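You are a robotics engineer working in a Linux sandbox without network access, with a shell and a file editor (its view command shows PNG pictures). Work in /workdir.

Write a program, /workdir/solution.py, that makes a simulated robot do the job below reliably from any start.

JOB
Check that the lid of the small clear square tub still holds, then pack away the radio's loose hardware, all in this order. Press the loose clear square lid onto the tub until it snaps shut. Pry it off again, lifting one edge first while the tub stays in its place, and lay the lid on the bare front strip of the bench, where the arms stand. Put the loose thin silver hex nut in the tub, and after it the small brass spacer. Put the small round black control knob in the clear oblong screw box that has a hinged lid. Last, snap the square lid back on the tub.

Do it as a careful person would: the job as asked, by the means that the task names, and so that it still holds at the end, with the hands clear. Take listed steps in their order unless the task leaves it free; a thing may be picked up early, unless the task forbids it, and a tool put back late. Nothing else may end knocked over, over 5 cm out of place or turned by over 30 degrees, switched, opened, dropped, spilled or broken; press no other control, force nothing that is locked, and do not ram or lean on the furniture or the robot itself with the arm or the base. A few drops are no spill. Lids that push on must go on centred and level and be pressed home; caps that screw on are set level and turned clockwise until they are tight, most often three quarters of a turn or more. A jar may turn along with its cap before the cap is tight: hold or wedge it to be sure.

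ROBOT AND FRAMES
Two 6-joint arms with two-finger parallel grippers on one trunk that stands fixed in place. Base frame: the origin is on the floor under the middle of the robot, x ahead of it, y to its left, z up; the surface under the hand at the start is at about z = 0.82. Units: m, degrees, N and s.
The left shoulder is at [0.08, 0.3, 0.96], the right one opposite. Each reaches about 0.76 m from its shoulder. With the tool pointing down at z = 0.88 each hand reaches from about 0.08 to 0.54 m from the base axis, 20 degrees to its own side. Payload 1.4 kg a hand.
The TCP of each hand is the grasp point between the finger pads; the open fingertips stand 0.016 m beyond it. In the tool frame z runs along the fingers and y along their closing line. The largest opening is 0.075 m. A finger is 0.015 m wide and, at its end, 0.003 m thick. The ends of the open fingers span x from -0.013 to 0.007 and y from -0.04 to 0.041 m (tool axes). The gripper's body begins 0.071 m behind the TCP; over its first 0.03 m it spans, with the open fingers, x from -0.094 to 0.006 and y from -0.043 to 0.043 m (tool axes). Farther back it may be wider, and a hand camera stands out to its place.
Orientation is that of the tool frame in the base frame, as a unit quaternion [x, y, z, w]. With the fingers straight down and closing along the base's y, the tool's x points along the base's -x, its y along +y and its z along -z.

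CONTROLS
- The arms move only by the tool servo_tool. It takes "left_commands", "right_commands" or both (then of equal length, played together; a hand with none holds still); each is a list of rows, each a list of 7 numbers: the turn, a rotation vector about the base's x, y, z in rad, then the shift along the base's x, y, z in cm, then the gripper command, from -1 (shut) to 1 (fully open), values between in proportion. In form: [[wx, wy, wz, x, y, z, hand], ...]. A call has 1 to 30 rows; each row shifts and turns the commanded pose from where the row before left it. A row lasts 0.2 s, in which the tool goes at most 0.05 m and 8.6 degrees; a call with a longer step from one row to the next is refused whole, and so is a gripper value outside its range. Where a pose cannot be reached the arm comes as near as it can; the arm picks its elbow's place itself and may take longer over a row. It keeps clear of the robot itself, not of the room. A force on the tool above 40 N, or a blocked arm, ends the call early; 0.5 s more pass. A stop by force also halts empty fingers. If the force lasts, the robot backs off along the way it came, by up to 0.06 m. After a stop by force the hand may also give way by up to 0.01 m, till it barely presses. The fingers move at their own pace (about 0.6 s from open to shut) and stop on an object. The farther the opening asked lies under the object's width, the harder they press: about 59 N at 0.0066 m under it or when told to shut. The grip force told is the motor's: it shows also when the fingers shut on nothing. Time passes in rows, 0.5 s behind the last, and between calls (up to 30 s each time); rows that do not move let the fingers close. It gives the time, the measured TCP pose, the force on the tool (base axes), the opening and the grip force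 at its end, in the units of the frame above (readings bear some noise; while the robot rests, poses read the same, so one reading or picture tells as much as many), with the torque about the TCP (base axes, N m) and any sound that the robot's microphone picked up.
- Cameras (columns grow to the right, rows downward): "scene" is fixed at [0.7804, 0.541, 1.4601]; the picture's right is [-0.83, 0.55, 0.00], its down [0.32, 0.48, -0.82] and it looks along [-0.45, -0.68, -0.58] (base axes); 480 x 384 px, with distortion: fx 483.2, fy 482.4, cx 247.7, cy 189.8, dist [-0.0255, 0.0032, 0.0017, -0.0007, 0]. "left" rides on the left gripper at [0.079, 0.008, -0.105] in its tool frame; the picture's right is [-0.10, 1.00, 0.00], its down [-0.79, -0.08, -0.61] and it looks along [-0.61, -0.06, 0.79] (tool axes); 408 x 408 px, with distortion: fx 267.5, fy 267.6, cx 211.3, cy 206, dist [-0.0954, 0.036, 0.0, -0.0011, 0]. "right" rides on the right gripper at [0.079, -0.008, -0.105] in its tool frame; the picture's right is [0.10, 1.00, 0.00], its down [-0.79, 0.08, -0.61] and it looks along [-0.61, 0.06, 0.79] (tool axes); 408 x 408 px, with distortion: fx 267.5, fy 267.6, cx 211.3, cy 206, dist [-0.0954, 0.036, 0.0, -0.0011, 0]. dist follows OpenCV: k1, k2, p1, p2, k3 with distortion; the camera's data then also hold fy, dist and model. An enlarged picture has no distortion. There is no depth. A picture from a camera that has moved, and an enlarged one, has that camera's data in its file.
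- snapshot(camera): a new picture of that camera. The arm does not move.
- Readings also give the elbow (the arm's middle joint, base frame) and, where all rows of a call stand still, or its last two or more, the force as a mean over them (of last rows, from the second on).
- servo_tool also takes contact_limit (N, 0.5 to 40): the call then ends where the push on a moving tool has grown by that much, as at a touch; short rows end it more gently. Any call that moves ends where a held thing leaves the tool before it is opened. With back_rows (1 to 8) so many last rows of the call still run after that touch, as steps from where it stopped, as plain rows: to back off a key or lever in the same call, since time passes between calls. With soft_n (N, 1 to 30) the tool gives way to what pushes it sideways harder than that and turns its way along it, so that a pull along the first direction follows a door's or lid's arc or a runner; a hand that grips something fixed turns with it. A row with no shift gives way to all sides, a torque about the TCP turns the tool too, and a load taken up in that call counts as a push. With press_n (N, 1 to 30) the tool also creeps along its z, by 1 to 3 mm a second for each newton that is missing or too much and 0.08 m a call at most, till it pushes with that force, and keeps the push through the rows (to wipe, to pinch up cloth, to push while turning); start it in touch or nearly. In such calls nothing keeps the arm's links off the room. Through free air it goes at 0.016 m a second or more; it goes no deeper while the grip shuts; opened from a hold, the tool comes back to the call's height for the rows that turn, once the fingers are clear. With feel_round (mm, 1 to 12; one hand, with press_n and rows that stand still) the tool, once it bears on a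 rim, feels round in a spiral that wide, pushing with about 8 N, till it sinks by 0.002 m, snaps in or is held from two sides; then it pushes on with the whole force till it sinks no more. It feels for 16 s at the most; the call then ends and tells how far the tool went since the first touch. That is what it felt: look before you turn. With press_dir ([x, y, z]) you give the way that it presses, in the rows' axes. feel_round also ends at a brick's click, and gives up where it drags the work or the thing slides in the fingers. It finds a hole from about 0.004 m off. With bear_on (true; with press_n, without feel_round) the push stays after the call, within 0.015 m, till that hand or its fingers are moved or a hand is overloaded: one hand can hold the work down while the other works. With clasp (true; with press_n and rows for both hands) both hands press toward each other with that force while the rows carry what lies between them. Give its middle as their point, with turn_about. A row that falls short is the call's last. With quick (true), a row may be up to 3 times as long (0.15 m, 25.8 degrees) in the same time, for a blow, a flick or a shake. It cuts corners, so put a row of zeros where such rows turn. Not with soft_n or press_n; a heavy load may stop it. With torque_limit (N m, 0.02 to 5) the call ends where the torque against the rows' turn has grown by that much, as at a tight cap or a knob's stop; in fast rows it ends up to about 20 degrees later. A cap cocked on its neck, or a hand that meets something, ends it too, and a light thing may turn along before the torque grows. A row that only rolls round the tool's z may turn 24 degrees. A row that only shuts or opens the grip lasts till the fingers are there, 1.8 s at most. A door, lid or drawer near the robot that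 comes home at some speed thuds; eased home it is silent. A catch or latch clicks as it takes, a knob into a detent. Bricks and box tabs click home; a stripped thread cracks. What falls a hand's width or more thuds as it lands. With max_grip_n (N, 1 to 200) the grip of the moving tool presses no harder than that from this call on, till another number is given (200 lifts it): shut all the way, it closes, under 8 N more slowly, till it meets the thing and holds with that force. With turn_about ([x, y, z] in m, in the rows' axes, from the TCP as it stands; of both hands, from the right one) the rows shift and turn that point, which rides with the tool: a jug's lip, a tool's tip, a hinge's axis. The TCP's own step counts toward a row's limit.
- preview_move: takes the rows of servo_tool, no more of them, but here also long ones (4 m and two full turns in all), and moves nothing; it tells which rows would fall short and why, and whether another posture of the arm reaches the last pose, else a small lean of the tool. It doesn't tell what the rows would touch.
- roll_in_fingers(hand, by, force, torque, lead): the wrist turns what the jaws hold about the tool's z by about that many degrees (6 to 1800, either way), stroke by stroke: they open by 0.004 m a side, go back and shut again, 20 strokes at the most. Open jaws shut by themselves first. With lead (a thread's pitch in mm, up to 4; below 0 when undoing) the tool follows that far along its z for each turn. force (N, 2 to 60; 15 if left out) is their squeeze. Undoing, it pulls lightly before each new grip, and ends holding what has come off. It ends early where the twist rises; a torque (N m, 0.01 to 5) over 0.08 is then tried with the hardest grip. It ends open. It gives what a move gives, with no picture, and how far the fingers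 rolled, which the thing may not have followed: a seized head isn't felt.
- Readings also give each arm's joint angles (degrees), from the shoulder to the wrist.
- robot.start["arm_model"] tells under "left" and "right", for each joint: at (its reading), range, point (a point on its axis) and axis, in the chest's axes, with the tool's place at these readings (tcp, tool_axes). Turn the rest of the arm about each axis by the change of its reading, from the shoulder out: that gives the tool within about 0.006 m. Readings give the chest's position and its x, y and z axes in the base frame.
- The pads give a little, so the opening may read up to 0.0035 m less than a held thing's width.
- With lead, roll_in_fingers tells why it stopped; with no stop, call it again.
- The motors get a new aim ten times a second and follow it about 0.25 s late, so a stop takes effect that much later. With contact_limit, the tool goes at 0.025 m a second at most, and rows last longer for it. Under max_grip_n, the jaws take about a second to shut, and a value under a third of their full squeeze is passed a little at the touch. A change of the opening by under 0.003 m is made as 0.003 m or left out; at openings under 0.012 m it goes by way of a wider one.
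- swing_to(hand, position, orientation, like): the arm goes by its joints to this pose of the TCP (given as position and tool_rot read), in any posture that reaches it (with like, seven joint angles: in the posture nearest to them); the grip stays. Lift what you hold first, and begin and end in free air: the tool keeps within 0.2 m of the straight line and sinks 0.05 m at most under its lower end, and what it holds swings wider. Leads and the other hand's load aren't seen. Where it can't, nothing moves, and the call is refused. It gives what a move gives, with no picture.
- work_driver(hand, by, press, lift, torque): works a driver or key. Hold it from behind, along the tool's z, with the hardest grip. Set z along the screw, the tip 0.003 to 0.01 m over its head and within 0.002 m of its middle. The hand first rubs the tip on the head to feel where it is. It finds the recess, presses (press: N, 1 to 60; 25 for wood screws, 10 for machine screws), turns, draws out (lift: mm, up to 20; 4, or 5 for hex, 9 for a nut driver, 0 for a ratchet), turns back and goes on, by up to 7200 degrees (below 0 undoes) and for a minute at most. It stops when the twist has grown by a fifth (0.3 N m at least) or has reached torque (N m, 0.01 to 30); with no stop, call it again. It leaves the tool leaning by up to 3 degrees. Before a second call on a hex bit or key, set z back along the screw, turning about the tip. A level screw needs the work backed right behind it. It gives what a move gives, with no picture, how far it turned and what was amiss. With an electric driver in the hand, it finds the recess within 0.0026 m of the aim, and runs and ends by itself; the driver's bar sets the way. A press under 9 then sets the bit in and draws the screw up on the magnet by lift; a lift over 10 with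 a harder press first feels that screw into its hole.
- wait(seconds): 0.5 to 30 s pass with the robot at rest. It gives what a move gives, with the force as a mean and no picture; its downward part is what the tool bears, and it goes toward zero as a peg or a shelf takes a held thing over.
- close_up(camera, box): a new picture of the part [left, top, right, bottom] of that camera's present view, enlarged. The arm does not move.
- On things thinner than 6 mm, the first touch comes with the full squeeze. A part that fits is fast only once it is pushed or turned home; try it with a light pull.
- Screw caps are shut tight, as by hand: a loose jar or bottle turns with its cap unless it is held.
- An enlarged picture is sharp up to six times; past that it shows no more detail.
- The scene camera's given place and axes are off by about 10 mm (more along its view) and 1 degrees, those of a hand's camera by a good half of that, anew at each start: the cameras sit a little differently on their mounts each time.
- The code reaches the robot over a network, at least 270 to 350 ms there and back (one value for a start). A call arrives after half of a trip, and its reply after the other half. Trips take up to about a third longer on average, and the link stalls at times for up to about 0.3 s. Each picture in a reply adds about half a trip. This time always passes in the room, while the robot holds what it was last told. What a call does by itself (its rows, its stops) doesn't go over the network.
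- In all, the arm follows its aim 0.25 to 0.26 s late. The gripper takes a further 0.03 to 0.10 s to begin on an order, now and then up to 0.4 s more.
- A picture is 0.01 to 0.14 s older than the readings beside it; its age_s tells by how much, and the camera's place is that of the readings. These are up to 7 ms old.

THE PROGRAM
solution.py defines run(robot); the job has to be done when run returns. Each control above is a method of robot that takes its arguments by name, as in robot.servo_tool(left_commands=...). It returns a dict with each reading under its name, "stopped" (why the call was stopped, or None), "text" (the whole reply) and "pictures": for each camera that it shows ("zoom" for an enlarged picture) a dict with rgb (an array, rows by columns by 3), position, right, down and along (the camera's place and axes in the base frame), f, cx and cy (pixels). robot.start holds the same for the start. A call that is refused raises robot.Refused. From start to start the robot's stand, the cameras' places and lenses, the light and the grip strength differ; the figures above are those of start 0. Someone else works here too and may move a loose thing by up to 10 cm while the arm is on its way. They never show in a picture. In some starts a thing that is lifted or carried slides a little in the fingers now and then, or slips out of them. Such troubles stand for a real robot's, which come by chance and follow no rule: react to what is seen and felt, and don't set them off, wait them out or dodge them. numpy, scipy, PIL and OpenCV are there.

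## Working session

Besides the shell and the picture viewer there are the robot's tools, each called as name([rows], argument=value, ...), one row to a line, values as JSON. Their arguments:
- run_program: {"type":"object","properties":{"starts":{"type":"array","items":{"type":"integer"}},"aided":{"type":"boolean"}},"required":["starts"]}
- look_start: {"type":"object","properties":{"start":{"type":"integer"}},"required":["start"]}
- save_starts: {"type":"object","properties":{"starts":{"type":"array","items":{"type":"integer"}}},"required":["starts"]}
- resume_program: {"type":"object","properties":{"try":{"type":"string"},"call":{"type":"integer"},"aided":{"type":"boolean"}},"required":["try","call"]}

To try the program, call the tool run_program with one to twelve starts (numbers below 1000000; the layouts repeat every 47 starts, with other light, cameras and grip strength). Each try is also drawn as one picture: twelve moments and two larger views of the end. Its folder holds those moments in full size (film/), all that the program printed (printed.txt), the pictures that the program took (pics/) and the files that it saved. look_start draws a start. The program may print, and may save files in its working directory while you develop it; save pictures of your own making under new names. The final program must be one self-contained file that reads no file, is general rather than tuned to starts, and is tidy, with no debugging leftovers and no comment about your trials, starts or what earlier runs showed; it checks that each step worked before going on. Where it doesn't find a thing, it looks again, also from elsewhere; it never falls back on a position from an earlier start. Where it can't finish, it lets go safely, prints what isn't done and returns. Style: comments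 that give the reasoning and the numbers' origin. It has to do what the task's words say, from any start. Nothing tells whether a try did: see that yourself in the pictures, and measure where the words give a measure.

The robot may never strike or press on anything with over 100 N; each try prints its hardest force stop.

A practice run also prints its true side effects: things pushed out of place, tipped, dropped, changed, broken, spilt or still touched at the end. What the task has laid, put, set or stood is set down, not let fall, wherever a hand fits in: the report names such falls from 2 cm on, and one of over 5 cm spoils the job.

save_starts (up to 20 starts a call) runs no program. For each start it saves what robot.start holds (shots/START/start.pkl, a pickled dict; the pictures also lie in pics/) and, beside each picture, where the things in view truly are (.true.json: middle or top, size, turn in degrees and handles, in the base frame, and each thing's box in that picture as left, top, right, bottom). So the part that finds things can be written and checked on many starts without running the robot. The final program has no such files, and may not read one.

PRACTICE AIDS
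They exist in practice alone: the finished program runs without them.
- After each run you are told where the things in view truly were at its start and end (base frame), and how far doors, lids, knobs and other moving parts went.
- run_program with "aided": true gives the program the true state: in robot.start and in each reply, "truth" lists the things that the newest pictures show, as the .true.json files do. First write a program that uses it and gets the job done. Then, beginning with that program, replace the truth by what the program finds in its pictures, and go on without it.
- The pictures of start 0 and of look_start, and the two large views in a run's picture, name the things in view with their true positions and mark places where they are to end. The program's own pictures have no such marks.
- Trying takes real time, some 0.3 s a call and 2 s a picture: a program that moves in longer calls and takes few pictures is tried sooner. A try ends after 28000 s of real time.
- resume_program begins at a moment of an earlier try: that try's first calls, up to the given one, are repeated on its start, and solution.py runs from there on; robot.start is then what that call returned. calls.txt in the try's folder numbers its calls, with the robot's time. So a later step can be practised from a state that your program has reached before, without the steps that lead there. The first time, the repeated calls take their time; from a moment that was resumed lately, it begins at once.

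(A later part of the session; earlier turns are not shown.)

run_program(starts=[910001,910002,910003,910004,910005,910006,910007,910008,910009,910010,910011,910012], aided=false)

```text
start 910001: the program ran to its end; ended at 461 s after 231 calls; force stops 0; side effects: none; picture: runs/051_start910001/film.png
truly, at the start (base frame, m): clear nut tub middle [0.42, -0.04, 0.832], turned -90.0 degrees; thin hex nut middle [0.445, -0.22, 0.821], turned -90.0 degrees; brass spacer middle [0.465, 0.08, 0.823], turned -90.0 degrees; spare control knob middle [0.54, 0.14, 0.827], turned -90.0 degrees; clear screw box middle [0.723, -0.014, 0.834], turned -72.0 degrees; tester's sliding jaw middle [0.584, 0.286, 0.842], slid to -0.0 (shut 0.0, open 0.006); black AA cell middle [0.555, 0.41, 0.829], turned 2.0 degrees; cell tester middle [0.599, 0.32, 0.833], turned -90.0 degrees; purple AA cell middle [0.555, 0.43, 0.829], turned 0.0 degrees; orange AA cell middle [0.555, 0.45, 0.829], turned -2.0 degrees; clear tub lid middle [0.35, 0.08, 0.822], turned -90.0 degrees; blue cell tray middle [0.555, 0.46, 0.827], turned -90.0 degrees; battery pack middle [0.605, -0.207, 0.829], turned -89.0 degrees; back cover middle [0.61, -0.216, 0.824], turned -89.0 degrees; red AA cell middle [0.555, 0.47, 0.829], turned 2.0 degrees; blue AA cell middle [0.555, 0.49, 0.829], turned 0.0 degrees
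truly, at the end (base frame, m): clear nut tub middle [0.427, -0.047, 0.832], turned -98.0 degrees; thin hex nut middle [0.413, -0.05, 0.822], turned -127.0 degrees; brass spacer middle [0.436, -0.042, 0.824], turned -8.0 degrees; spare control knob middle [0.718, -0.008, 0.83], turned -165.0 degrees; clear screw box middle [0.723, -0.014, 0.834], turned -72.0 degrees; black AA cell middle [0.555, 0.41, 0.829], turned 2.0 degrees; purple AA cell middle [0.555, 0.43, 0.829], turned 0.0 degrees; orange AA cell middle [0.555, 0.45, 0.829], turned -2.0 degrees; blue cell tray middle [0.555, 0.46, 0.827], turned -90.0 degrees; red AA cell middle [0.555, 0.47, 0.829], turned 2.0 degrees; blue AA cell middle [0.555, 0.49, 0.829], turned 0.0 degrees; tester's sliding jaw middle [0.584, 0.286, 0.842], slid to -0.0 (shut 0.0, open 0.006); green AA cell middle [0.555, 0.51, 0.829], turned -2.0 degrees; cell tester middle [0.599, 0.32, 0.833], turned -90.0 degrees; clear tub lid middle [0.427, -0.047, 0.843], turned -98.0 degrees; battery pack middle [0.605, -0.207, 0.829], turned -89.0 degrees
truly, parts that move: tester's sliding jaw slides from 0 (shut) to 6 (open) mm: -0 at the start, -0 to -0 on the way, -0 at the end; clear screw box lid turns from 0 (shut) to 175 (open) degrees: 95 at the start, 95 to 95 on the way, 95 at the end
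Trouble while trying to put the nut in the tub: stopped in row 6 (right hand): the held thing left the tool; the commanded pose is now the measured one.
All done.

start 910002: the program ran to its end; ended at 531 s after 272 calls; force stops 0; side effects: none; picture: runs/051_start910002/film.png
truly, at the start (base frame, m): clear nut tub middle [0.47, -0.04, 0.832], turned -90.0 degrees; brass spacer middle [0.515, 0.08, 0.823], turned -90.0 degrees; spare control knob middle [0.59, 0.14, 0.827], turned -90.0 degrees; clear screw box middle [0.773, -0.014, 0.834], turned -72.0 degrees; clear tub lid middle [0.4, 0.08, 0.822], turned -90.0 degrees; black AA cell middle [0.605, 0.41, 0.829], turned 2.0 degrees; purple AA cell middle [0.605, 0.43, 0.829], turned 0.0 degrees; cell tester middle [0.649, 0.32, 0.833], turned -90.0 degrees; orange AA cell middle [0.605, 0.45, 0.829], turned -2.0 degrees; blue cell tray middle [0.605, 0.46, 0.827], turned -90.0 degrees; red AA cell middle [0.605, 0.47, 0.829], turned 2.0 degrees; battery pack middle [0.655, -0.207, 0.829], turned -89.0 degrees; back cover middle [0.66, -0.216, 0.824], turned -89.0 degrees; green AA cell middle [0.605, 0.51, 0.829], turned -2.0 degrees; precision screwdriver middle [0.735, -0.316, 0.825], turned -131.0 degrees; small hex driver middle [0.743, -0.372, 0.826], turned -154.0 degrees
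truly, at the end (base frame, m): clear nut tub middle [0.472, -0.038, 0.832], turned -92.0 degrees; thin hex nut middle [0.46, -0.036, 0.822], turned -119.0 degrees; brass spacer middle [0.481, -0.045, 0.824], turned -1.0 degrees; spare control knob middle [0.778, -0.028, 0.83], turned -132.0 degrees; clear screw box middle [0.773, -0.014, 0.834], turned -72.0 degrees; black AA cell middle [0.605, 0.41, 0.829], turned 2.0 degrees; purple AA cell middle [0.605, 0.43, 0.829], turned 0.0 degrees; orange AA cell middle [0.605, 0.45, 0.829], turned -2.0 degrees; blue cell tray middle [0.605, 0.46, 0.827], turned -90.0 degrees; red AA cell middle [0.605, 0.47, 0.829], turned 2.0 degrees; tester's sliding jaw middle [0.634, 0.286, 0.842], slid to -0.0 (shut 0.0, open 0.006); cell tester middle [0.649, 0.32, 0.833], turned -90.0 degrees; clear tub lid middle [0.472, -0.038, 0.843], turned -91.0 degrees; battery pack middle [0.655, -0.207, 0.829], turned -89.0 degrees; green filter board middle [0.65, -0.53, 0.826], turned -82.0 degrees; back cover middle [0.66, -0.216, 0.824], turned -89.0 degrees
truly, parts that move: tester's sliding jaw slides from 0 (shut) to 6 (open) mm: -0 at the start, -0 to -0 on the way, -0 at the end; clear screw box lid turns from 0 (shut) to 175 (open) degrees: 95 at the start, 95 to 95 on the way, 95 at the end
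All done.

start 910003: the program ran to its end; ended at 453 s after 224 calls; force stops 0; side effects: none; picture: runs/051_start910003/film.png
truly, at the start (base frame, m): clear nut tub middle [0.42, -0.04, 0.832], turned -90.0 degrees; thin hex nut middle [0.445, -0.22, 0.821], turned -90.0 degrees; brass spacer middle [0.465, 0.08, 0.823], turned -90.0 degrees; spare control knob middle [0.54, 0.14, 0.827], turned -90.0 degrees; clear screw box middle [0.723, -0.014, 0.834], turned -72.0 degrees; tester's sliding jaw middle [0.584, 0.286, 0.842], slid to -0.0 (shut 0.0, open 0.006); cell tester middle [0.599, 0.32, 0.833], turned -90.0 degrees; blue cell tray middle [0.555, 0.46, 0.827], turned -90.0 degrees; clear tub lid middle [0.35, 0.08, 0.822], turned -90.0 degrees; battery pack middle [0.605, -0.207, 0.829], turned -89.0 degrees; back cover middle [0.61, -0.216, 0.824], turned -89.0 degrees; red AA cell middle [0.555, 0.47, 0.829], turned 2.0 degrees; blue AA cell middle [0.555, 0.49, 0.829], turned 0.0 degrees; precision screwdriver middle [0.685, -0.316, 0.825], turned -131.0 degrees; small hex driver middle [0.693, -0.372, 0.826], turned -154.0 degrees; green filter board middle [0.6, -0.53, 0.826], turned -82.0 degrees
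truly, at the end (base frame, m): clear nut tub middle [0.42, -0.044, 0.832], turned -90.0 degrees; thin hex nut middle [0.408, -0.048, 0.822], turned -119.0 degrees; brass spacer middle [0.428, -0.038, 0.824], turned 0.0 degrees; spare control knob middle [0.728, -0.014, 0.83], turned 173.0 degrees; clear screw box middle [0.723, -0.014, 0.834], turned -72.0 degrees; tester's sliding jaw middle [0.584, 0.286, 0.842], slid to -0.0 (shut 0.0, open 0.006); cell tester middle [0.599, 0.32, 0.833], turned -90.0 degrees; clear tub lid middle [0.42, -0.044, 0.843], turned -179.0 degrees; battery pack middle [0.605, -0.207, 0.829], turned -89.0 degrees; back cover middle [0.61, -0.216, 0.824], turned -89.0 degrees; green filter board middle [0.6, -0.53, 0.826], turned -82.0 degrees; steel dish middle [0.55, -0.635, 0.834], turned -90.0 degrees; small hex driver middle [0.693, -0.372, 0.826], turned -154.0 degrees; precision screwdriver middle [0.685, -0.316, 0.825], turned -131.0 degrees
truly, parts that move: tester's sliding jaw slides from 0 (shut) to 6 (open) mm: -0 at the start, -0 to -0 on the way, -0 at the end; clear screw box lid turns from 0 (shut) to 175 (open) degrees: 95 at the start, 95 to 95 on the way, 95 at the end
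All done.

start 910004: the program ran to its end; ended at 449 s after 234 calls; force stops 0; side effects: none; picture: runs/051_start910004/film.png
truly, at the start (base frame, m): clear nut tub middle [0.47, -0.04, 0.832], turned -90.0 degrees; thin hex nut middle [0.495, -0.22, 0.821], turned -90.0 degrees; brass spacer middle [0.515, 0.08, 0.823], turned -90.0 degrees; spare control knob middle [0.59, 0.14, 0.827], turned -90.0 degrees; clear screw box middle [0.773, -0.014, 0.834], turned -72.0 degrees; clear tub lid middle [0.4, 0.08, 0.822], turned -90.0 degrees; tester's sliding jaw middle [0.634, 0.286, 0.842], slid to -0.0 (shut 0.0, open 0.006); black AA cell middle [0.605, 0.41, 0.829], turned 2.0 degrees; purple AA cell middle [0.605, 0.43, 0.829], turned 0.0 degrees; cell tester middle [0.649, 0.32, 0.833], turned -90.0 degrees; orange AA cell middle [0.605, 0.45, 0.829], turned -2.0 degrees; blue cell tray middle [0.605, 0.46, 0.827], turned -90.0 degrees; red AA cell middle [0.605, 0.47, 0.829], turned 2.0 degrees; battery pack middle [0.655, -0.207, 0.829], turned -89.0 degrees; back cover middle [0.66, -0.216, 0.824], turned -89.0 degrees; blue AA cell middle [0.605, 0.49, 0.829], turned 0.0 degrees
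truly, at the end (base frame, m): clear nut tub middle [0.466, -0.04, 0.832], turned -90.0 degrees; thin hex nut middle [0.452, -0.045, 0.822], turned -121.0 degrees; brass spacer middle [0.479, -0.039, 0.824], turned -89.0 degrees; spare control knob middle [0.752, 0.01, 0.831], turned -63.0 degrees; clear screw box middle [0.773, -0.013, 0.834], turned -72.0 degrees; black AA cell middle [0.605, 0.41, 0.829], turned 2.0 degrees; purple AA cell middle [0.605, 0.43, 0.829], turned 0.0 degrees; orange AA cell middle [0.605, 0.45, 0.829], turned -2.0 degrees; blue cell tray middle [0.605, 0.46, 0.827], turned -90.0 degrees; red AA cell middle [0.605, 0.47, 0.829], turned 2.0 degrees; blue AA cell middle [0.605, 0.49, 0.829], turned 0.0 degrees; tester's sliding jaw middle [0.634, 0.286, 0.842], slid to -0.0 (shut 0.0, open 0.006); green AA cell middle [0.605, 0.51, 0.829], turned -2.0 degrees; clear tub lid middle [0.466, -0.04, 0.843], turned 180.0 degrees; cell tester middle [0.649, 0.32, 0.833], turned -90.0 degrees; battery pack middle [0.655, -0.207, 0.829], turned -89.0 degrees
truly, parts that move: tester's sliding jaw slides from 0 (shut) to 6 (open) mm: -0 at the start, -0 to -0 on the way, -0 at the end; clear screw box lid turns from 0 (shut) to 175 (open) degrees: 95 at the start, 95 to 95 on the way, 95 at the end
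All done.

start 910005: the program ran to its end; ended at 528 s after 288 calls; force stops 0; side effects: none; picture: runs/051_start910005/film.png
truly, at the start (base frame, m): clear nut tub middle [0.42, -0.04, 0.832], turned -90.0 degrees; thin hex nut middle [0.445, -0.22, 0.821], turned -90.0 degrees; brass spacer middle [0.465, 0.08, 0.823], turned -90.0 degrees; spare control knob middle [0.54, 0.14, 0.827], turned -90.0 degrees; clear screw box middle [0.723, -0.014, 0.834], turned -72.0 degrees; tester's sliding jaw middle [0.584, 0.286, 0.842], slid to -0.0 (shut 0.0, open 0.006); cell tester middle [0.599, 0.32, 0.833], turned -90.0 degrees; orange AA cell middle [0.555, 0.45, 0.829], turned -2.0 degrees; blue cell tray middle [0.555, 0.46, 0.827], turned -90.0 degrees; battery pack middle [0.605, -0.207, 0.829], turned -89.0 degrees; clear tub lid middle [0.35, 0.08, 0.822], turned -90.0 degrees; red AA cell middle [0.555, 0.47, 0.829], turned 2.0 degrees; back cover middle [0.61, -0.216, 0.824], turned -89.0 degrees; blue AA cell middle [0.555, 0.49, 0.829], turned 0.0 degrees; green AA cell middle [0.555, 0.51, 0.829], turned -2.0 degrees; precision screwdriver middle [0.685, -0.316, 0.825], turned -131.0 degrees
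truly, at the end (base frame, m): clear nut tub middle [0.425, -0.046, 0.832], turned -89.0 degrees; thin hex nut middle [0.414, -0.05, 0.822], turned -120.0 degrees; brass spacer middle [0.436, -0.04, 0.824], turned 2.0 degrees; spare control knob middle [0.725, -0.004, 0.83], turned -111.0 degrees; clear screw box middle [0.723, -0.014, 0.834], turned -72.0 degrees; tester's sliding jaw middle [0.584, 0.286, 0.842], slid to -0.0 (shut 0.0, open 0.006); cell tester middle [0.599, 0.32, 0.833], turned -90.0 degrees; clear tub lid middle [0.425, -0.046, 0.843], turned -180.0 degrees; battery pack middle [0.605, -0.207, 0.829], turned -89.0 degrees; back cover middle [0.61, -0.216, 0.824], turned -89.0 degrees; green filter board middle [0.6, -0.53, 0.826], turned -82.0 degrees; steel dish middle [0.55, -0.635, 0.834], turned -90.0 degrees; small hex driver middle [0.693, -0.372, 0.826], turned -154.0 degrees; precision screwdriver middle [0.685, -0.316, 0.825], turned -131.0 degrees
truly, parts that move: tester's sliding jaw slides from 0 (shut) to 6 (open) mm: -0 at the start, -0 to -0 on the way, -0 at the end; clear screw box lid turns from 0 (shut) to 175 (open) degrees: 95 at the start, 95 to 95 on the way, 95 at the end
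All done.

start 910006: the program ran to its end; ended at 453 s after 227 calls; force stops 0; side effects: none; picture: runs/051_start910006/film.png
truly, at the start (base frame, m): clear nut tub middle [0.42, -0.04, 0.832], turned -90.0 degrees; thin hex nut middle [0.445, -0.22, 0.821], turned -90.0 degrees; brass spacer middle [0.465, 0.08, 0.823], turned -90.0 degrees; spare control knob middle [0.54, 0.14, 0.827], turned -90.0 degrees; clear screw box middle [0.723, -0.014, 0.834], turned -72.0 degrees; tester's sliding jaw middle [0.584, 0.286, 0.842], slid to -0.0 (shut 0.0, open 0.006); cell tester middle [0.599, 0.32, 0.833], turned -90.0 degrees; orange AA cell middle [0.555, 0.45, 0.829], turned -2.0 degrees; clear tub lid middle [0.35, 0.08, 0.822], turned -90.0 degrees; battery pack middle [0.605, -0.207, 0.829], turned -89.0 degrees; blue cell tray middle [0.555, 0.46, 0.827], turned -90.0 degrees; back cover middle [0.61, -0.216, 0.824], turned -89.0 degrees; red AA cell middle [0.555, 0.47, 0.829], turned 2.0 degrees; blue AA cell middle [0.555, 0.49, 0.829], turned 0.0 degrees; green AA cell middle [0.555, 0.51, 0.829], turned -2.0 degrees; precision screwdriver middle [0.685, -0.316, 0.825], turned -131.0 degrees
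truly, at the end (base frame, m): clear nut tub middle [0.419, -0.045, 0.832], turned -94.0 degrees; thin hex nut middle [0.407, -0.046, 0.822], turned -122.0 degrees; brass spacer middle [0.425, -0.039, 0.824], turned -5.0 degrees; spare control knob middle [0.735, 0.005, 0.83], turned 81.0 degrees; clear screw box middle [0.723, -0.013, 0.834], turned -72.0 degrees; tester's sliding jaw middle [0.584, 0.286, 0.842], slid to -0.0 (shut 0.0, open 0.006); cell tester middle [0.599, 0.32, 0.833], turned -90.0 degrees; clear tub lid middle [0.419, -0.045, 0.843], turned -94.0 degrees; battery pack middle [0.605, -0.207, 0.829], turned -89.0 degrees; back cover middle [0.61, -0.216, 0.824], turned -89.0 degrees; green filter board middle [0.6, -0.53, 0.826], turned -82.0 degrees; steel dish middle [0.55, -0.635, 0.834], turned -90.0 degrees; small hex driver middle [0.693, -0.372, 0.826], turned -154.0 degrees; precision screwdriver middle [0.685, -0.316, 0.825], turned -131.0 degrees; flux pen middle [0.642, -0.633, 0.826], turned 0.0 degrees; open radio middle [0.61, -0.044, 0.845], turned -90.0 degrees
truly, parts that move: tester's sliding jaw slides from 0 (shut) to 6 (open) mm: -0 at the start, -0 to -0 on the way, -0 at the end; clear screw box lid turns from 0 (shut) to 175 (open) degrees: 95 at the start, 95 to 95 on the way, 95 at the end
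All done.

start 910007: the program ran to its end; ended at 454 s after 241 calls; force stops 0; side effects: none; picture: runs/051_start910007/film.png
truly, at the start (base frame, m): clear nut tub middle [0.42, -0.04, 0.832], turned -90.0 degrees; thin hex nut middle [0.445, -0.22, 0.821], turned -90.0 degrees; brass spacer middle [0.465, 0.08, 0.823], turned -90.0 degrees; spare control knob middle [0.54, 0.14, 0.827], turned -90.0 degrees; clear screw box middle [0.723, -0.014, 0.834], turned -72.0 degrees; tester's sliding jaw middle [0.584, 0.286, 0.842], slid to -0.0 (shut 0.0, open 0.006); cell tester middle [0.599, 0.32, 0.833], turned -90.0 degrees; clear tub lid middle [0.35, 0.08, 0.822], turned -90.0 degrees; battery pack middle [0.605, -0.207, 0.829], turned -89.0 degrees; back cover middle [0.61, -0.216, 0.824], turned -89.0 degrees; blue cell tray middle [0.555, 0.46, 0.827], turned -90.0 degrees; red AA cell middle [0.555, 0.47, 0.829], turned 2.0 degrees; blue AA cell middle [0.555, 0.49, 0.829], turned 0.0 degrees; green AA cell middle [0.555, 0.51, 0.829], turned -2.0 degrees; precision screwdriver middle [0.685, -0.316, 0.825], turned -131.0 degrees; small hex driver middle [0.693, -0.372, 0.826], turned -154.0 degrees
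truly, at the end (base frame, m): clear nut tub middle [0.422, -0.044, 0.832], turned -92.0 degrees; thin hex nut middle [0.408, -0.046, 0.822], turned -121.0 degrees; brass spacer middle [0.427, -0.045, 0.824], turned -93.0 degrees; spare control knob middle [0.728, -0.007, 0.832], turned -169.0 degrees; clear screw box middle [0.723, -0.014, 0.834], turned -72.0 degrees; tester's sliding jaw middle [0.584, 0.286, 0.842], slid to -0.0 (shut 0.0, open 0.006); cell tester middle [0.599, 0.32, 0.833], turned -90.0 degrees; clear tub lid middle [0.422, -0.044, 0.843], turned -92.0 degrees; battery pack middle [0.605, -0.207, 0.829], turned -89.0 degrees; green filter board middle [0.6, -0.53, 0.826], turned -82.0 degrees; back cover middle [0.61, -0.216, 0.824], turned -89.0 degrees; steel dish middle [0.55, -0.635, 0.834], turned -90.0 degrees; small hex driver middle [0.693, -0.372, 0.826], turned -154.0 degrees; precision screwdriver middle [0.685, -0.316, 0.825], turned -131.0 degrees
truly, parts that move: tester's sliding jaw slides from 0 (shut) to 6 (open) mm: -0 at the start, -0 to -0 on the way, -0 at the end; clear screw box lid turns from 0 (shut) to 175 (open) degrees: 95 at the start, 95 to 95 on the way, 95 at the end
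All done.

start 910008: the program ran to its end; ended at 468 s after 229 calls; force stops 0; side effects: none; picture: runs/051_start910008/film.png
truly, at the start (base frame, m): clear nut tub middle [0.42, -0.04, 0.832], turned -90.0 degrees; brass spacer middle [0.465, 0.08, 0.823], turned -90.0 degrees; spare control knob middle [0.54, 0.14, 0.827], turned -90.0 degrees; clear screw box middle [0.723, -0.014, 0.834], turned -72.0 degrees; tester's sliding jaw middle [0.584, 0.286, 0.842], slid to -0.0 (shut 0.0, open 0.006); cell tester middle [0.599, 0.32, 0.833], turned -90.0 degrees; clear tub lid middle [0.35, 0.08, 0.822], turned -90.0 degrees; blue cell tray middle [0.555, 0.46, 0.827], turned -90.0 degrees; battery pack middle [0.605, -0.207, 0.829], turned -89.0 degrees; back cover middle [0.61, -0.216, 0.824], turned -89.0 degrees; red AA cell middle [0.555, 0.47, 0.829], turned 2.0 degrees; blue AA cell middle [0.555, 0.49, 0.829], turned 0.0 degrees; green AA cell middle [0.555, 0.51, 0.829], turned -2.0 degrees; precision screwdriver middle [0.685, -0.316, 0.825], turned -131.0 degrees; small hex driver middle [0.693, -0.372, 0.826], turned -154.0 degrees; green filter board middle [0.6, -0.53, 0.826], turned -82.0 degrees
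truly, at the end (base frame, m): clear nut tub middle [0.422, -0.042, 0.832], turned -89.0 degrees; thin hex nut middle [0.41, -0.045, 0.822], turned -120.0 degrees; brass spacer middle [0.429, -0.036, 0.824], turned -1.0 degrees; spare control knob middle [0.73, -0.014, 0.832], turned -50.0 degrees; clear screw box middle [0.723, -0.013, 0.834], turned -72.0 degrees; tester's sliding jaw middle [0.584, 0.286, 0.842], slid to -0.0 (shut 0.0, open 0.006); cell tester middle [0.599, 0.32, 0.833], turned -90.0 degrees; clear tub lid middle [0.422, -0.042, 0.843], turned -179.0 degrees; battery pack middle [0.605, -0.207, 0.829], turned -89.0 degrees; green filter board middle [0.6, -0.53, 0.826], turned -82.0 degrees; back cover middle [0.61, -0.216, 0.824], turned -89.0 degrees; steel dish middle [0.55, -0.635, 0.834], turned -90.0 degrees; small hex driver middle [0.693, -0.372, 0.826], turned -154.0 degrees; precision screwdriver middle [0.685, -0.316, 0.825], turned -131.0 degrees
truly, parts that move: tester's sliding jaw slides from 0 (shut) to 6 (open) mm: -0 at the start, -0 to -0 on the way, -0 at the end; clear screw box lid turns from 0 (shut) to 175 (open) degrees: 95 at the start, 95 to 95 on the way, 95 at the end
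All done.

start 910009: the program ran to its end; ended at 454 s after 234 calls; force stops 0; side effects: none; picture: runs/051_start910009/film.png
truly, at the start (base frame, m): clear nut tub middle [0.42, -0.04, 0.832], turned -90.0 degrees; thin hex nut middle [0.445, -0.22, 0.821], turned -90.0 degrees; brass spacer middle [0.465, 0.08, 0.823], turned -90.0 degrees; spare control knob middle [0.54, 0.14, 0.827], turned -90.0 degrees; clear screw box middle [0.723, -0.014, 0.834], turned -72.0 degrees; cell tester middle [0.599, 0.32, 0.833], turned -90.0 degrees; orange AA cell middle [0.555, 0.45, 0.829], turned -2.0 degrees; battery pack middle [0.605, -0.207, 0.829], turned -89.0 degrees; blue cell tray middle [0.555, 0.46, 0.827], turned -90.0 degrees; clear tub lid middle [0.35, 0.08, 0.822], turned -90.0 degrees; back cover middle [0.61, -0.216, 0.824], turned -89.0 degrees; red AA cell middle [0.555, 0.47, 0.829], turned 2.0 degrees; blue AA cell middle [0.555, 0.49, 0.829], turned 0.0 degrees; green AA cell middle [0.555, 0.51, 0.829], turned -2.0 degrees; precision screwdriver middle [0.685, -0.316, 0.825], turned -131.0 degrees; small hex driver middle [0.693, -0.372, 0.826], turned -154.0 degrees
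truly, at the end (base frame, m): clear nut tub middle [0.421, -0.045, 0.832], turned -93.0 degrees; thin hex nut middle [0.411, -0.048, 0.822], turned -122.0 degrees; brass spacer middle [0.426, -0.034, 0.824], turned -92.0 degrees; spare control knob middle [0.746, -0.035, 0.831], turned 157.0 degrees; clear screw box middle [0.723, -0.014, 0.834], turned -72.0 degrees; tester's sliding jaw middle [0.584, 0.286, 0.842], slid to -0.0 (shut 0.0, open 0.006); cell tester middle [0.599, 0.32, 0.833], turned -90.0 degrees; clear tub lid middle [0.421, -0.045, 0.843], turned -93.0 degrees; battery pack middle [0.605, -0.207, 0.829], turned -89.0 degrees; back cover middle [0.61, -0.216, 0.824], turned -89.0 degrees; green filter board middle [0.6, -0.53, 0.826], turned -82.0 degrees; steel dish middle [0.55, -0.635, 0.834], turned -90.0 degrees; small hex driver middle [0.693, -0.372, 0.826], turned -154.0 degrees; precision screwdriver middle [0.685, -0.316, 0.825], turned -131.0 degrees; open radio middle [0.61, -0.044, 0.845], turned -90.0 degrees
truly, parts that move: tester's sliding jaw slides from 0 (shut) to 6 (open) mm: -0 at the start, -0 to -0 on the way, -0 at the end; clear screw box lid turns from 0 (shut) to 175 (open) degrees: 95 at the start, 95 to 95 on the way, 95 at the end
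All done.

start 910010: the program ran to its end; ended at 918 s after 408 calls; force stops 0; side effects: none; picture: runs/051_start910010/film.png
truly, at the start (base frame, m): clear nut tub middle [0.42, -0.04, 0.832], turned -90.0 degrees; thin hex nut middle [0.445, -0.22, 0.821], turned -90.0 degrees; brass spacer middle [0.465, 0.08, 0.823], turned -90.0 degrees; spare control knob middle [0.54, 0.14, 0.827], turned -90.0 degrees; clear screw box middle [0.723, -0.014, 0.834], turned -72.0 degrees; tester's sliding jaw middle [0.584, 0.286, 0.842], slid to -0.0 (shut 0.0, open 0.006); black AA cell middle [0.555, 0.41, 0.829], turned 2.0 degrees; cell tester middle [0.599, 0.32, 0.833], turned -90.0 degrees; purple AA cell middle [0.555, 0.43, 0.829], turned 0.0 degrees; orange AA cell middle [0.555, 0.45, 0.829], turned -2.0 degrees; blue cell tray middle [0.555, 0.46, 0.827], turned -90.0 degrees; clear tub lid middle [0.35, 0.08, 0.822], turned -90.0 degrees; red AA cell middle [0.555, 0.47, 0.829], turned 2.0 degrees; battery pack middle [0.605, -0.207, 0.829], turned -89.0 degrees; back cover middle [0.61, -0.216, 0.824], turned -89.0 degrees; blue AA cell middle [0.555, 0.49, 0.829], turned 0.0 degrees
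truly, at the end (base frame, m): clear nut tub middle [0.42, -0.04, 0.832], turned -90.0 degrees; thin hex nut middle [0.445, -0.22, 0.821], turned -90.0 degrees; brass spacer middle [0.465, 0.08, 0.823], turned -90.0 degrees; spare control knob middle [0.54, 0.14, 0.827], turned -90.0 degrees; clear screw box middle [0.723, -0.014, 0.834], turned -72.0 degrees; black AA cell middle [0.555, 0.41, 0.829], turned 2.0 degrees; purple AA cell middle [0.555, 0.43, 0.829], turned 0.0 degrees; orange AA cell middle [0.555, 0.45, 0.829], turned -2.0 degrees; blue cell tray middle [0.555, 0.46, 0.827], turned -90.0 degrees; red AA cell middle [0.555, 0.47, 0.829], turned 2.0 degrees; clear tub lid middle [0.35, 0.08, 0.822], turned -90.0 degrees; blue AA cell middle [0.555, 0.49, 0.829], turned 0.0 degrees; tester's sliding jaw middle [0.584, 0.286, 0.842], slid to -0.0 (shut 0.0, open 0.006); green AA cell middle [0.555, 0.51, 0.829], turned -2.0 degrees; cell tester middle [0.599, 0.32, 0.833], turned -90.0 degrees; battery pack middle [0.605, -0.207, 0.829], turned -89.0 degrees
truly, parts that move: tester's sliding jaw slides from 0 (shut) to 6 (open) mm: -0 at the start, -0 to -0 on the way, -0 at the end; scale's tare key slides from 0 (shut) to 2 (open) mm: -0 at the start, -0 to -0 on the way, -0 at the end; clear screw box lid turns from 0 (shut) to 175 (open) degrees: 95 at the start, 95 to 95 on the way, 95 at the end
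Trouble while trying to look over the bench: the screw box is nowhere to be seen.
Trouble while trying to look over the bench: the screw box is nowhere to be seen.
Trouble while trying to look over the bench: the screw box is nowhere to be seen.
Trouble while trying to look over the bench: the screw box is nowhere to be seen.
Not done: look over the bench; snap the lid on the tub; pry the lid off and lay it on the front strip; put the nut in the tub; put the spacer in the tub; put the knob in the screw box; snap the lid back on the tub.

start 910011: the program ran to its end; ended at 522 s after 282 calls; force stops 0; side effects: none; picture: runs/051_start910011/film.png
truly, at the start (base frame, m): clear nut tub middle [0.42, -0.04, 0.832], turned -90.0 degrees; brass spacer middle [0.465, 0.08, 0.823], turned -90.0 degrees; spare control knob middle [0.54, 0.14, 0.827], turned -90.0 degrees; clear screw box middle [0.723, -0.014, 0.834], turned -72.0 degrees; tester's sliding jaw middle [0.584, 0.286, 0.842], slid to -0.0 (shut 0.0, open 0.006); cell tester middle [0.599, 0.32, 0.833], turned -90.0 degrees; orange AA cell middle [0.555, 0.45, 0.829], turned -2.0 degrees; battery pack middle [0.605, -0.207, 0.829], turned -89.0 degrees; back cover middle [0.61, -0.216, 0.824], turned -89.0 degrees; clear tub lid middle [0.35, 0.08, 0.822], turned -90.0 degrees; blue cell tray middle [0.555, 0.46, 0.827], turned -90.0 degrees; red AA cell middle [0.555, 0.47, 0.829], turned 2.0 degrees; blue AA cell middle [0.555, 0.49, 0.829], turned 0.0 degrees; green AA cell middle [0.555, 0.51, 0.829], turned -2.0 degrees; precision screwdriver middle [0.685, -0.316, 0.825], turned -131.0 degrees; small hex driver middle [0.693, -0.372, 0.826], turned -154.0 degrees
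truly, at the end (base frame, m): clear nut tub middle [0.372, -0.089, 0.832], turned -100.0 degrees; thin hex nut middle [0.372, -0.103, 0.822], turned -100.0 degrees; brass spacer middle [0.358, -0.085, 0.824], turned -100.0 degrees; spare control knob middle [0.725, -0.007, 0.832], turned -114.0 degrees; clear screw box middle [0.723, -0.014, 0.834], turned -72.0 degrees; clear tub lid middle [0.372, -0.089, 0.843], turned 170.0 degrees; tester's sliding jaw middle [0.584, 0.286, 0.842], slid to -0.0 (shut 0.0, open 0.006); cell tester middle [0.599, 0.32, 0.833], turned -90.0 degrees; battery pack middle [0.605, -0.207, 0.829], turned -89.0 degrees; green filter board middle [0.6, -0.53, 0.826], turned -82.0 degrees; back cover middle [0.61, -0.216, 0.824], turned -89.0 degrees; steel dish middle [0.55, -0.635, 0.834], turned -90.0 degrees; small hex driver middle [0.693, -0.372, 0.826], turned -154.0 degrees; precision screwdriver middle [0.685, -0.316, 0.825], turned -131.0 degrees; flux pen middle [0.642, -0.633, 0.826], turned 0.0 degrees
truly, parts that move: tester's sliding jaw slides from 0 (shut) to 6 (open) mm: -0 at the start, -0 to -0 on the way, -0 at the end; clear screw box lid turns from 0 (shut) to 175 (open) degrees: 95 at the start, 95 to 95 on the way, 95 at the end
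Trouble while trying to put the nut in the tub: stopped in row 7 (right hand): the held thing left the tool; the commanded pose is now the measured one.
All done.

start 910012: the program ran to its end; ended at 459 s after 247 calls; force stops 0; side effects: none; picture: runs/051_start910012/film.png
truly, at the start (base frame, m): clear nut tub middle [0.42, -0.04, 0.832], turned -90.0 degrees; brass spacer middle [0.465, 0.08, 0.823], turned -90.0 degrees; spare control knob middle [0.54, 0.14, 0.827], turned -90.0 degrees; clear screw box middle [0.723, -0.014, 0.834], turned -72.0 degrees; tester's sliding jaw middle [0.584, 0.286, 0.842], slid to -0.0 (shut 0.0, open 0.006); cell tester middle [0.599, 0.32, 0.833], turned -90.0 degrees; blue cell tray middle [0.555, 0.46, 0.827], turned -90.0 degrees; clear tub lid middle [0.35, 0.08, 0.822], turned -90.0 degrees; red AA cell middle [0.555, 0.47, 0.829], turned 2.0 degrees; battery pack middle [0.605, -0.207, 0.829], turned -89.0 degrees; back cover middle [0.61, -0.216, 0.824], turned -89.0 degrees; blue AA cell middle [0.555, 0.49, 0.829], turned 0.0 degrees; green AA cell middle [0.555, 0.51, 0.829], turned -2.0 degrees; precision screwdriver middle [0.685, -0.316, 0.825], turned -131.0 degrees; small hex driver middle [0.693, -0.372, 0.826], turned -154.0 degrees; green filter board middle [0.6, -0.53, 0.826], turned -82.0 degrees
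truly, at the end (base frame, m): clear nut tub middle [0.422, -0.041, 0.832], turned -96.0 degrees; thin hex nut middle [0.415, -0.038, 0.822], turned -121.0 degrees; brass spacer middle [0.427, -0.051, 0.824], turned -96.0 degrees; spare control knob middle [0.733, -0.006, 0.832], turned -108.0 degrees; clear screw box middle [0.723, -0.013, 0.834], turned -72.0 degrees; tester's sliding jaw middle [0.584, 0.286, 0.842], slid to -0.0 (shut 0.0, open 0.006); cell tester middle [0.599, 0.32, 0.833], turned -90.0 degrees; clear tub lid middle [0.423, -0.041, 0.843], turned -95.0 degrees; battery pack middle [0.605, -0.207, 0.829], turned -89.0 degrees; back cover middle [0.61, -0.216, 0.824], turned -89.0 degrees; green filter board middle [0.6, -0.53, 0.826], turned -82.0 degrees; steel dish middle [0.55, -0.635, 0.834], turned -90.0 degrees; small hex driver middle [0.693, -0.372, 0.826], turned -154.0 degrees; precision screwdriver middle [0.685, -0.316, 0.825], turned -131.0 degrees
truly, parts that move: tester's sliding jaw slides from 0 (shut) to 6 (open) mm: -0 at the start, -0 to -0 on the way, -0 at the end; scale's tare key slides from 0 (shut) to 2 (open) mm: -0 at the start, -0 to -0 on the way, -0 at the end; clear screw box lid turns from 0 (shut) to 175 (open) degrees: 95 at the start, 95 to 95 on the way, 95 at the end
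All done.
```

View /workdir/runs/051_start910010/film.png

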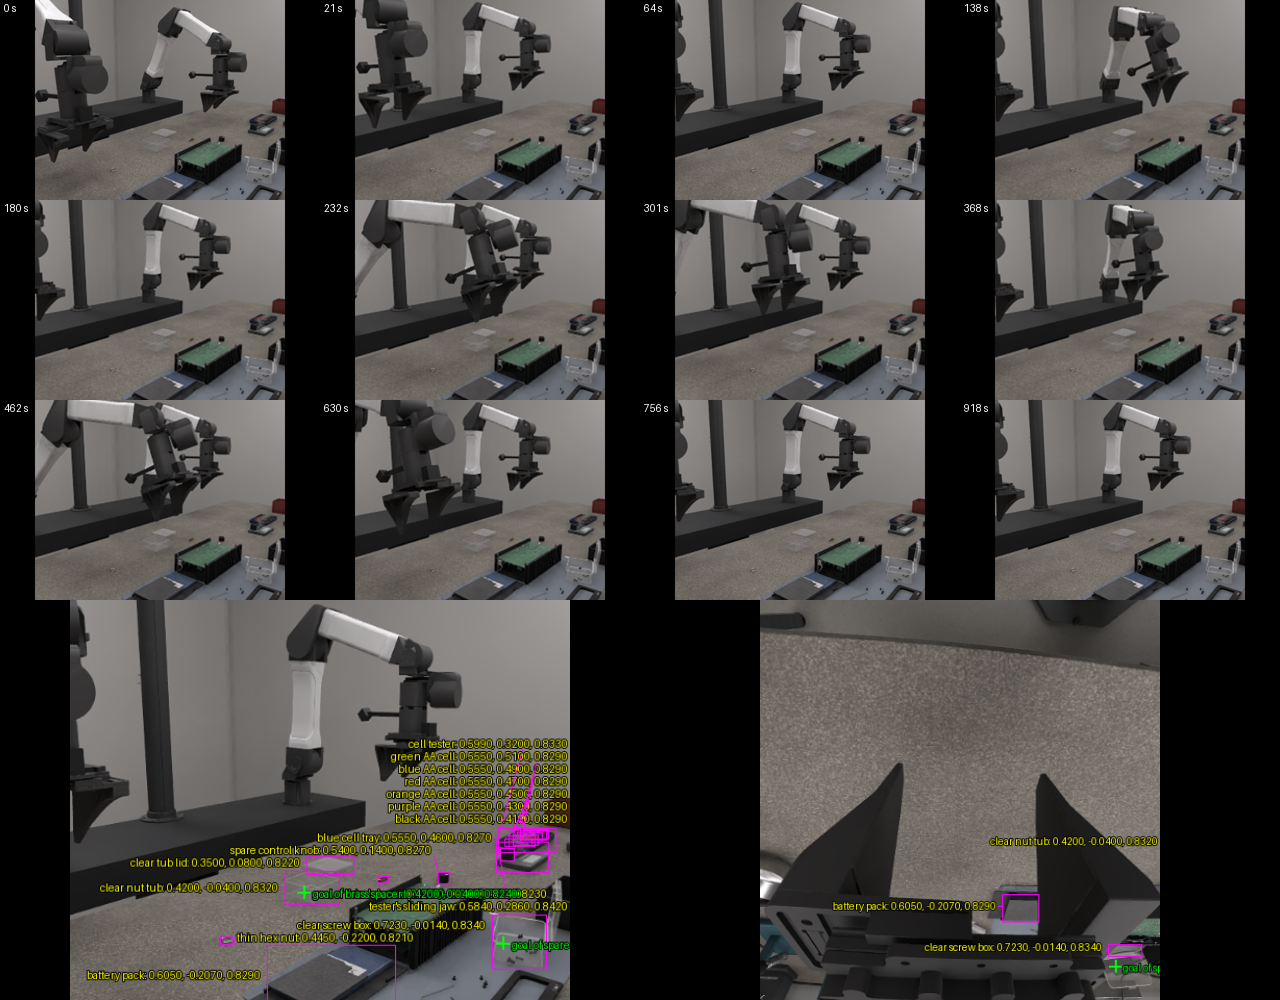

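```bash
cd /workdir && ls runs/051_start910010/pics | grep png | head -60 | tr '\n' ' '; echo; sed -n 30,60p runs/051_start910010/calls.txt | cut -c1-160; cat dev/replay.py; cat src/30_things.py
```

```text
000_left.png 000_right.png 000_scene.png 003_left.png 004_zoom.png 005_left.png 008_left.png 010_left.png 013_left.png 015_left.png 017_left.png 023_right.png 024_zoom.png 025_right.png 027_right.png 030_right.png 032_right.png 034_right.png 037_right.png 041_right.png 042_zoom.png 044_scene.png 045_zoom.png 046_zoom.png 048_zoom.png 049_zoom.png 050_zoom.png 052_zoom.png 053_zoom.png 054_zoom.png 056_zoom.png 057_zoom.png 060_left.png 062_left.png 065_left.png 067_left.png 070_left.png 072_left.png 076_right.png 078_right.png 081_right.png 083_right.png 086_right.png 088_right.png 092_left.png 094_left.png 097_left.png 099_left.png 101_left.png 104_left.png 107_right.png 110_right.png 112_right.png 114_right.png 118_right.png 120_right.png 127_left.png 128_zoom.png 129_left.png 131_left.png 
30 33.8 s servo_tool
31 34.0 s snapshot
32 36.6 s servo_tool
33 58.7 s servo_tool
34 59.0 s snapshot
35 60.1 s close_up
36 63.5 s servo_tool
37 63.8 s snapshot
38 64.3 s close_up
39 94.7 s close_up
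40 95.2 s close_up
41 95.6 s close_up
42 102.4 s close_up
43 104.6 s close_up
44 107.2 s close_up
45 109.3 s close_up
46 112.0 s close_up
47 114.5 s close_up
48 118.7 s servo_tool
49 118.9 s snapshot
50 123.6 s servo_tool
51 123.9 s snapshot
52 128.5 s servo_tool
53 128.8 s snapshot
54 133.3 s servo_tool
55 133.6 s snapshot
56 138.2 s servo_tool
57 138.5 s snapshot
58 143.4 s servo_tool
59 143.7 s snapshot
60 148.9 s servo_tool
exec(open('/workdir/dev/load.py').read())
import os
def pic(f):
    j=json.load(open(f)); j['rgb']=cv2.imread(f[:-5]+'.png')[...,::-1].copy(); v=View(j); v.n=os.path.basename(f)[:-5]; return v
def survey_views(d):
    fs=sorted(glob.glob(d+'/pics/*.json')); fs=[f for f in fs if not os.path.basename(f).startswith('000')]
    L=[f for f in fs if 'left' in os.path.basename(f)][1:7]; Rr=[f for f in fs if 'right' in os.path.basename(f)][1:7]
    return [pic(f) for f in L+Rr]
FIND=dict(tub=(TUB_RIM.find,TUB_HEIGHT,.55),lid=(find_lid,LID_HEIGHT,.8),nut=(find_nut,.002,.55),spacer=(find_spacer,.003,.76),knob=(find_knob,.007,.78))


# ------------------------------------------------------------------ things in pictures

class Seen:
    """Where a thing was seen: its middle, its heading in degrees, and how clear the sight was."""

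    def __init__(self, centre, yaw=0.0, score=0.0, tilt=np.eye(3)):
        self.centre, self.yaw, self.score, self.tilt = np.array(centre, float), yaw, score, tilt
        self.rise = np.zeros(3)

    def axes(self):
        return self.tilt @ about("z", self.yaw)


def top_down(view, centre, half, step):
    """The view laid onto a level patch, as log brightness (so contrasts are ratios), and its grid."""
    grid = level_grid(np.asarray(centre, float), half, step)
    return np.log(view.sample(view.gray, grid) + 5), grid


class Outline:
    """A rounded rectangle that shows as a bright line (a clear rim) or as a bright face (the lid)."""

    def __init__(self, size, line):
        self.size, self.line = np.array(size), line
        self.straight = self.size - 0.014            # the corners are rounded by 5 to 7 mm
        self.contrast = 0.1 if line else 0.16        # as it usually shows, in log brightness

    def answer(self, profile, step):
        """How much each place along axis 0, which runs outwards, looks like this outline."""
        reach = round((0.0015 if self.line else 0.001) / step)
        inner, outer = np.roll(profile, reach, 0), np.roll(profile, -reach, 0)
        return profile - np.maximum(inner, outer) if self.line else inner - outer

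    def search(self, view, centre, half, avoid):
        """The best place in a level patch, 45 mm or more from the places to avoid.
        The score, up to 1, is that of its two weakest sides."""
        step = 0.0005
        top, grid = top_down(view, centre, half + self.size.max() / 2, step)
        top, middle, results = blur(top, 0.8), (len(top) - 1) / 2, []
        barred = sum((np.linalg.norm(grid - place, axis=2) < 0.045 for place in avoid), np.zeros_like(top))
        for yaw in range(0, 90 if self.size[0] == self.size[1] else 180, 2):
            warp = cv2.getRotationMatrix2D((middle, middle), yaw, 1)
            turned, sides = cv2.warpAffine(top, warp, top.shape), []
            for axis, image in enumerate([turned.T, turned]):
                for sign in (1, -1):
                    # Clipped at its usual contrast, so that a glint counts for no more than an edge.
                    edge = np.clip(self.answer(cv2.blur(image[::sign], (7, 1)), step) / self.contrast, -1, 1)
                    edge = cv2.blur(edge, (round(self.straight[1 - axis] / step), 1))
                    edge = np.roll(cv2.dilate(edge, np.ones((3, 1))), -round(self.size[axis] / 2 / step), 0)[::sign]
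                    sides.append(edge if axis else edge.T)
            pairs = [sides[i] + sides[j] for i in range(4) for j in range(i)]
            _, score, _, place = cv2.minMaxLoc(np.min(pairs, axis=0) / 2 - cv2.warpAffine(barred, warp, top.shape))
            pixel = cv2.invertAffineTransform(warp) @ [*place, 1]
            results.append(Seen(grid[0, 0] + np.r_[pixel * step, 0], yaw, score))
        return max(results, key=lambda seen: seen.score)

    def measure(self, view, centre, axes, window):
        """Points on the outline, near where it is expected, for five pieces of each side.
        Each is (place along the side, side's normal, distance out, contrast) in the thing's plane."""
        step, found = 0.00005, []
        across = np.arange(-window - 0.0015, window + 0.0015, step)
        for normal in np.array([[1, 0], [0, 1], [-1, 0], [0, -1]]):
            along = np.array([-normal[1], normal[0]])
            out, length = abs(normal) @ self.size / 2, abs(along) @ self.straight
            run = np.linspace(-length / 2, length / 2, 200)
            flat = (out + across)[:, None, None] * normal + run[None, :, None] * along
            strip = np.log(view.sample(view.gray, centre + flat @ axes[:, :2].T) + 5)
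            profiles = cv2.GaussianBlur(strip.reshape(len(across), 5, -1).mean(axis=2), (1, 0), 0, sigmaY=5)
            if self.line:
                answers = self.answer(profiles, step)
            else:
                answers = np.roll(profiles, 10, 0) - np.roll(profiles, -10, 0)
            answers, places = answers[30:-30], run.reshape(5, -1).mean(axis=1)
            for place, peak, contrast in zip(places, answers.argmax(axis=0), answers.max(axis=0)):
                if contrast > 0.04 and 0 < peak < len(answers) - 1:
                    found.append([place, *normal, across[30 + peak], contrast])
        return np.array(found).reshape(-1, 5)

    def fit(self, view, centre, axes, level=True):
        """Fit the outline in space; its known size gives its distance. Returns its middle, its axes
        and the contrasts of those of the 20 pieces that bear the fit out."""
        for window in (0.003, 0.002, 0.0012):
            found = self.measure(view, centre, axes, window)
            if len(found) < 8:
                return centre, axes, np.zeros(0)
            place, normal, out = found[:, 0], found[:, 1:3], found[:, 3]
            points = normal * self.size / 2 + place[:, None] * normal[:, ::-1] * [-1, 1]
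            # A point that stands above the plane shows farther from the camera's foot.
            eye = (view.t - centre) @ axes
            lift = np.sum((points - eye[:2]) * normal, axis=1) / eye[2]
            A = np.c_[normal, lift, lift * points[:, 1], -lift * points[:, 0], -place]
            stay = np.r_[0.01, 0.01, 0.03, np.full(2, 1.0 if level else 0.001), 0.001]
            x = least_squares(lambda x: np.r_[A @ x - out, x * stay], np.zeros(6),
                              x_scale="jac", loss="cauchy", f_scale=0.0003).x
            centre, axes = centre + axes @ x[:3], axes @ turn(x[3:] * [not level, not level, 1])
        return centre, axes, found[np.abs(A @ x - out) < 0.0004, 4]

    def find(self, view, centre, half, avoid=()):
        """Search and fit. The place is put on the searched plane; `rise` tells how far above that
        plane the outline lies by its size."""
        rough = self.search(view, centre, half, avoid)
        middle, axes, pieces = self.fit(view, rough.centre, rough.axes())
        ray = middle - view.t
        seen = Seen(view.t + ray * (centre[2] - view.t[2]) / ray[2], heading(axes[:, 0]),
                    np.sqrt(max(rough.score, 0) * len(pieces) / 20))
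        seen.rise = middle - seen.centre
        return seen


TUB_HEIGHT, LID_HEIGHT, BOX_HEIGHT = 0.024, 0.0045, 0.026
TUB_RIM = Outline((0.0589, 0.0589), line=True)       # the middle of the 1 mm wall
LID_FACE = Outline((0.0618, 0.0618), line=False)     # the milky top; the skirt is 63 mm wide
BOX_RIM = Outline((0.080, 0.056), line=True)
LID_SKIRT = Outline((0.0618, 0.0618), line=True)     # the skirt's lower edge, 4 mm under the face


def find_lid(view, centre, half, avoid=()):
    """The lid is milky: its face is over 0.24 brighter than the bench, the tub's floor under 0.17."""
    seen = LID_FACE.find(view, centre, half, avoid)
    top, grid = top_down(view, seen.centre, 0.05, 0.0005)
    out = np.abs((grid - seen.centre) @ seen.axes()).max(axis=2)
    contrast = np.percentile(blur(top, 2)[out < 0.025], 35) - np.percentile(top[abs(out - 0.039) < 0.003], 60)
    seen.score *= np.interp(contrast, (0.1, 0.21), (0, 1))
    return seen


def fit_tilted_lid(view, centre, axes, pivot):
    """The middle and axes of the lid's face, if it is near this pose but may have slid, and tilted
    about the axis `pivot`; else None.

    Seen aslant, the lid has several parallel edges, and a fit may catch the wrong one. The right
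    fit also has the skirt's line where that belongs."""
    best, most = None, 23                            # of 40 pieces; the fingers hide some
    for slide, tilt in sorted(product(range(-6, 7, 2), range(-15, 16, 3)), key=np.linalg.norm):
        middle, face, pieces = LID_FACE.fit(view, centre + UP * slide / 1e3, turn(pivot * np.radians(tilt)) @ axes,
                                            level=False)
        support = len(pieces) + len(LID_SKIRT.measure(view, middle - face[:, 2] * 0.004, face, 0.0008))
        if support > most + 1:
            best, most = (middle, face), support
        if most >= 33:
            break
    return best
```

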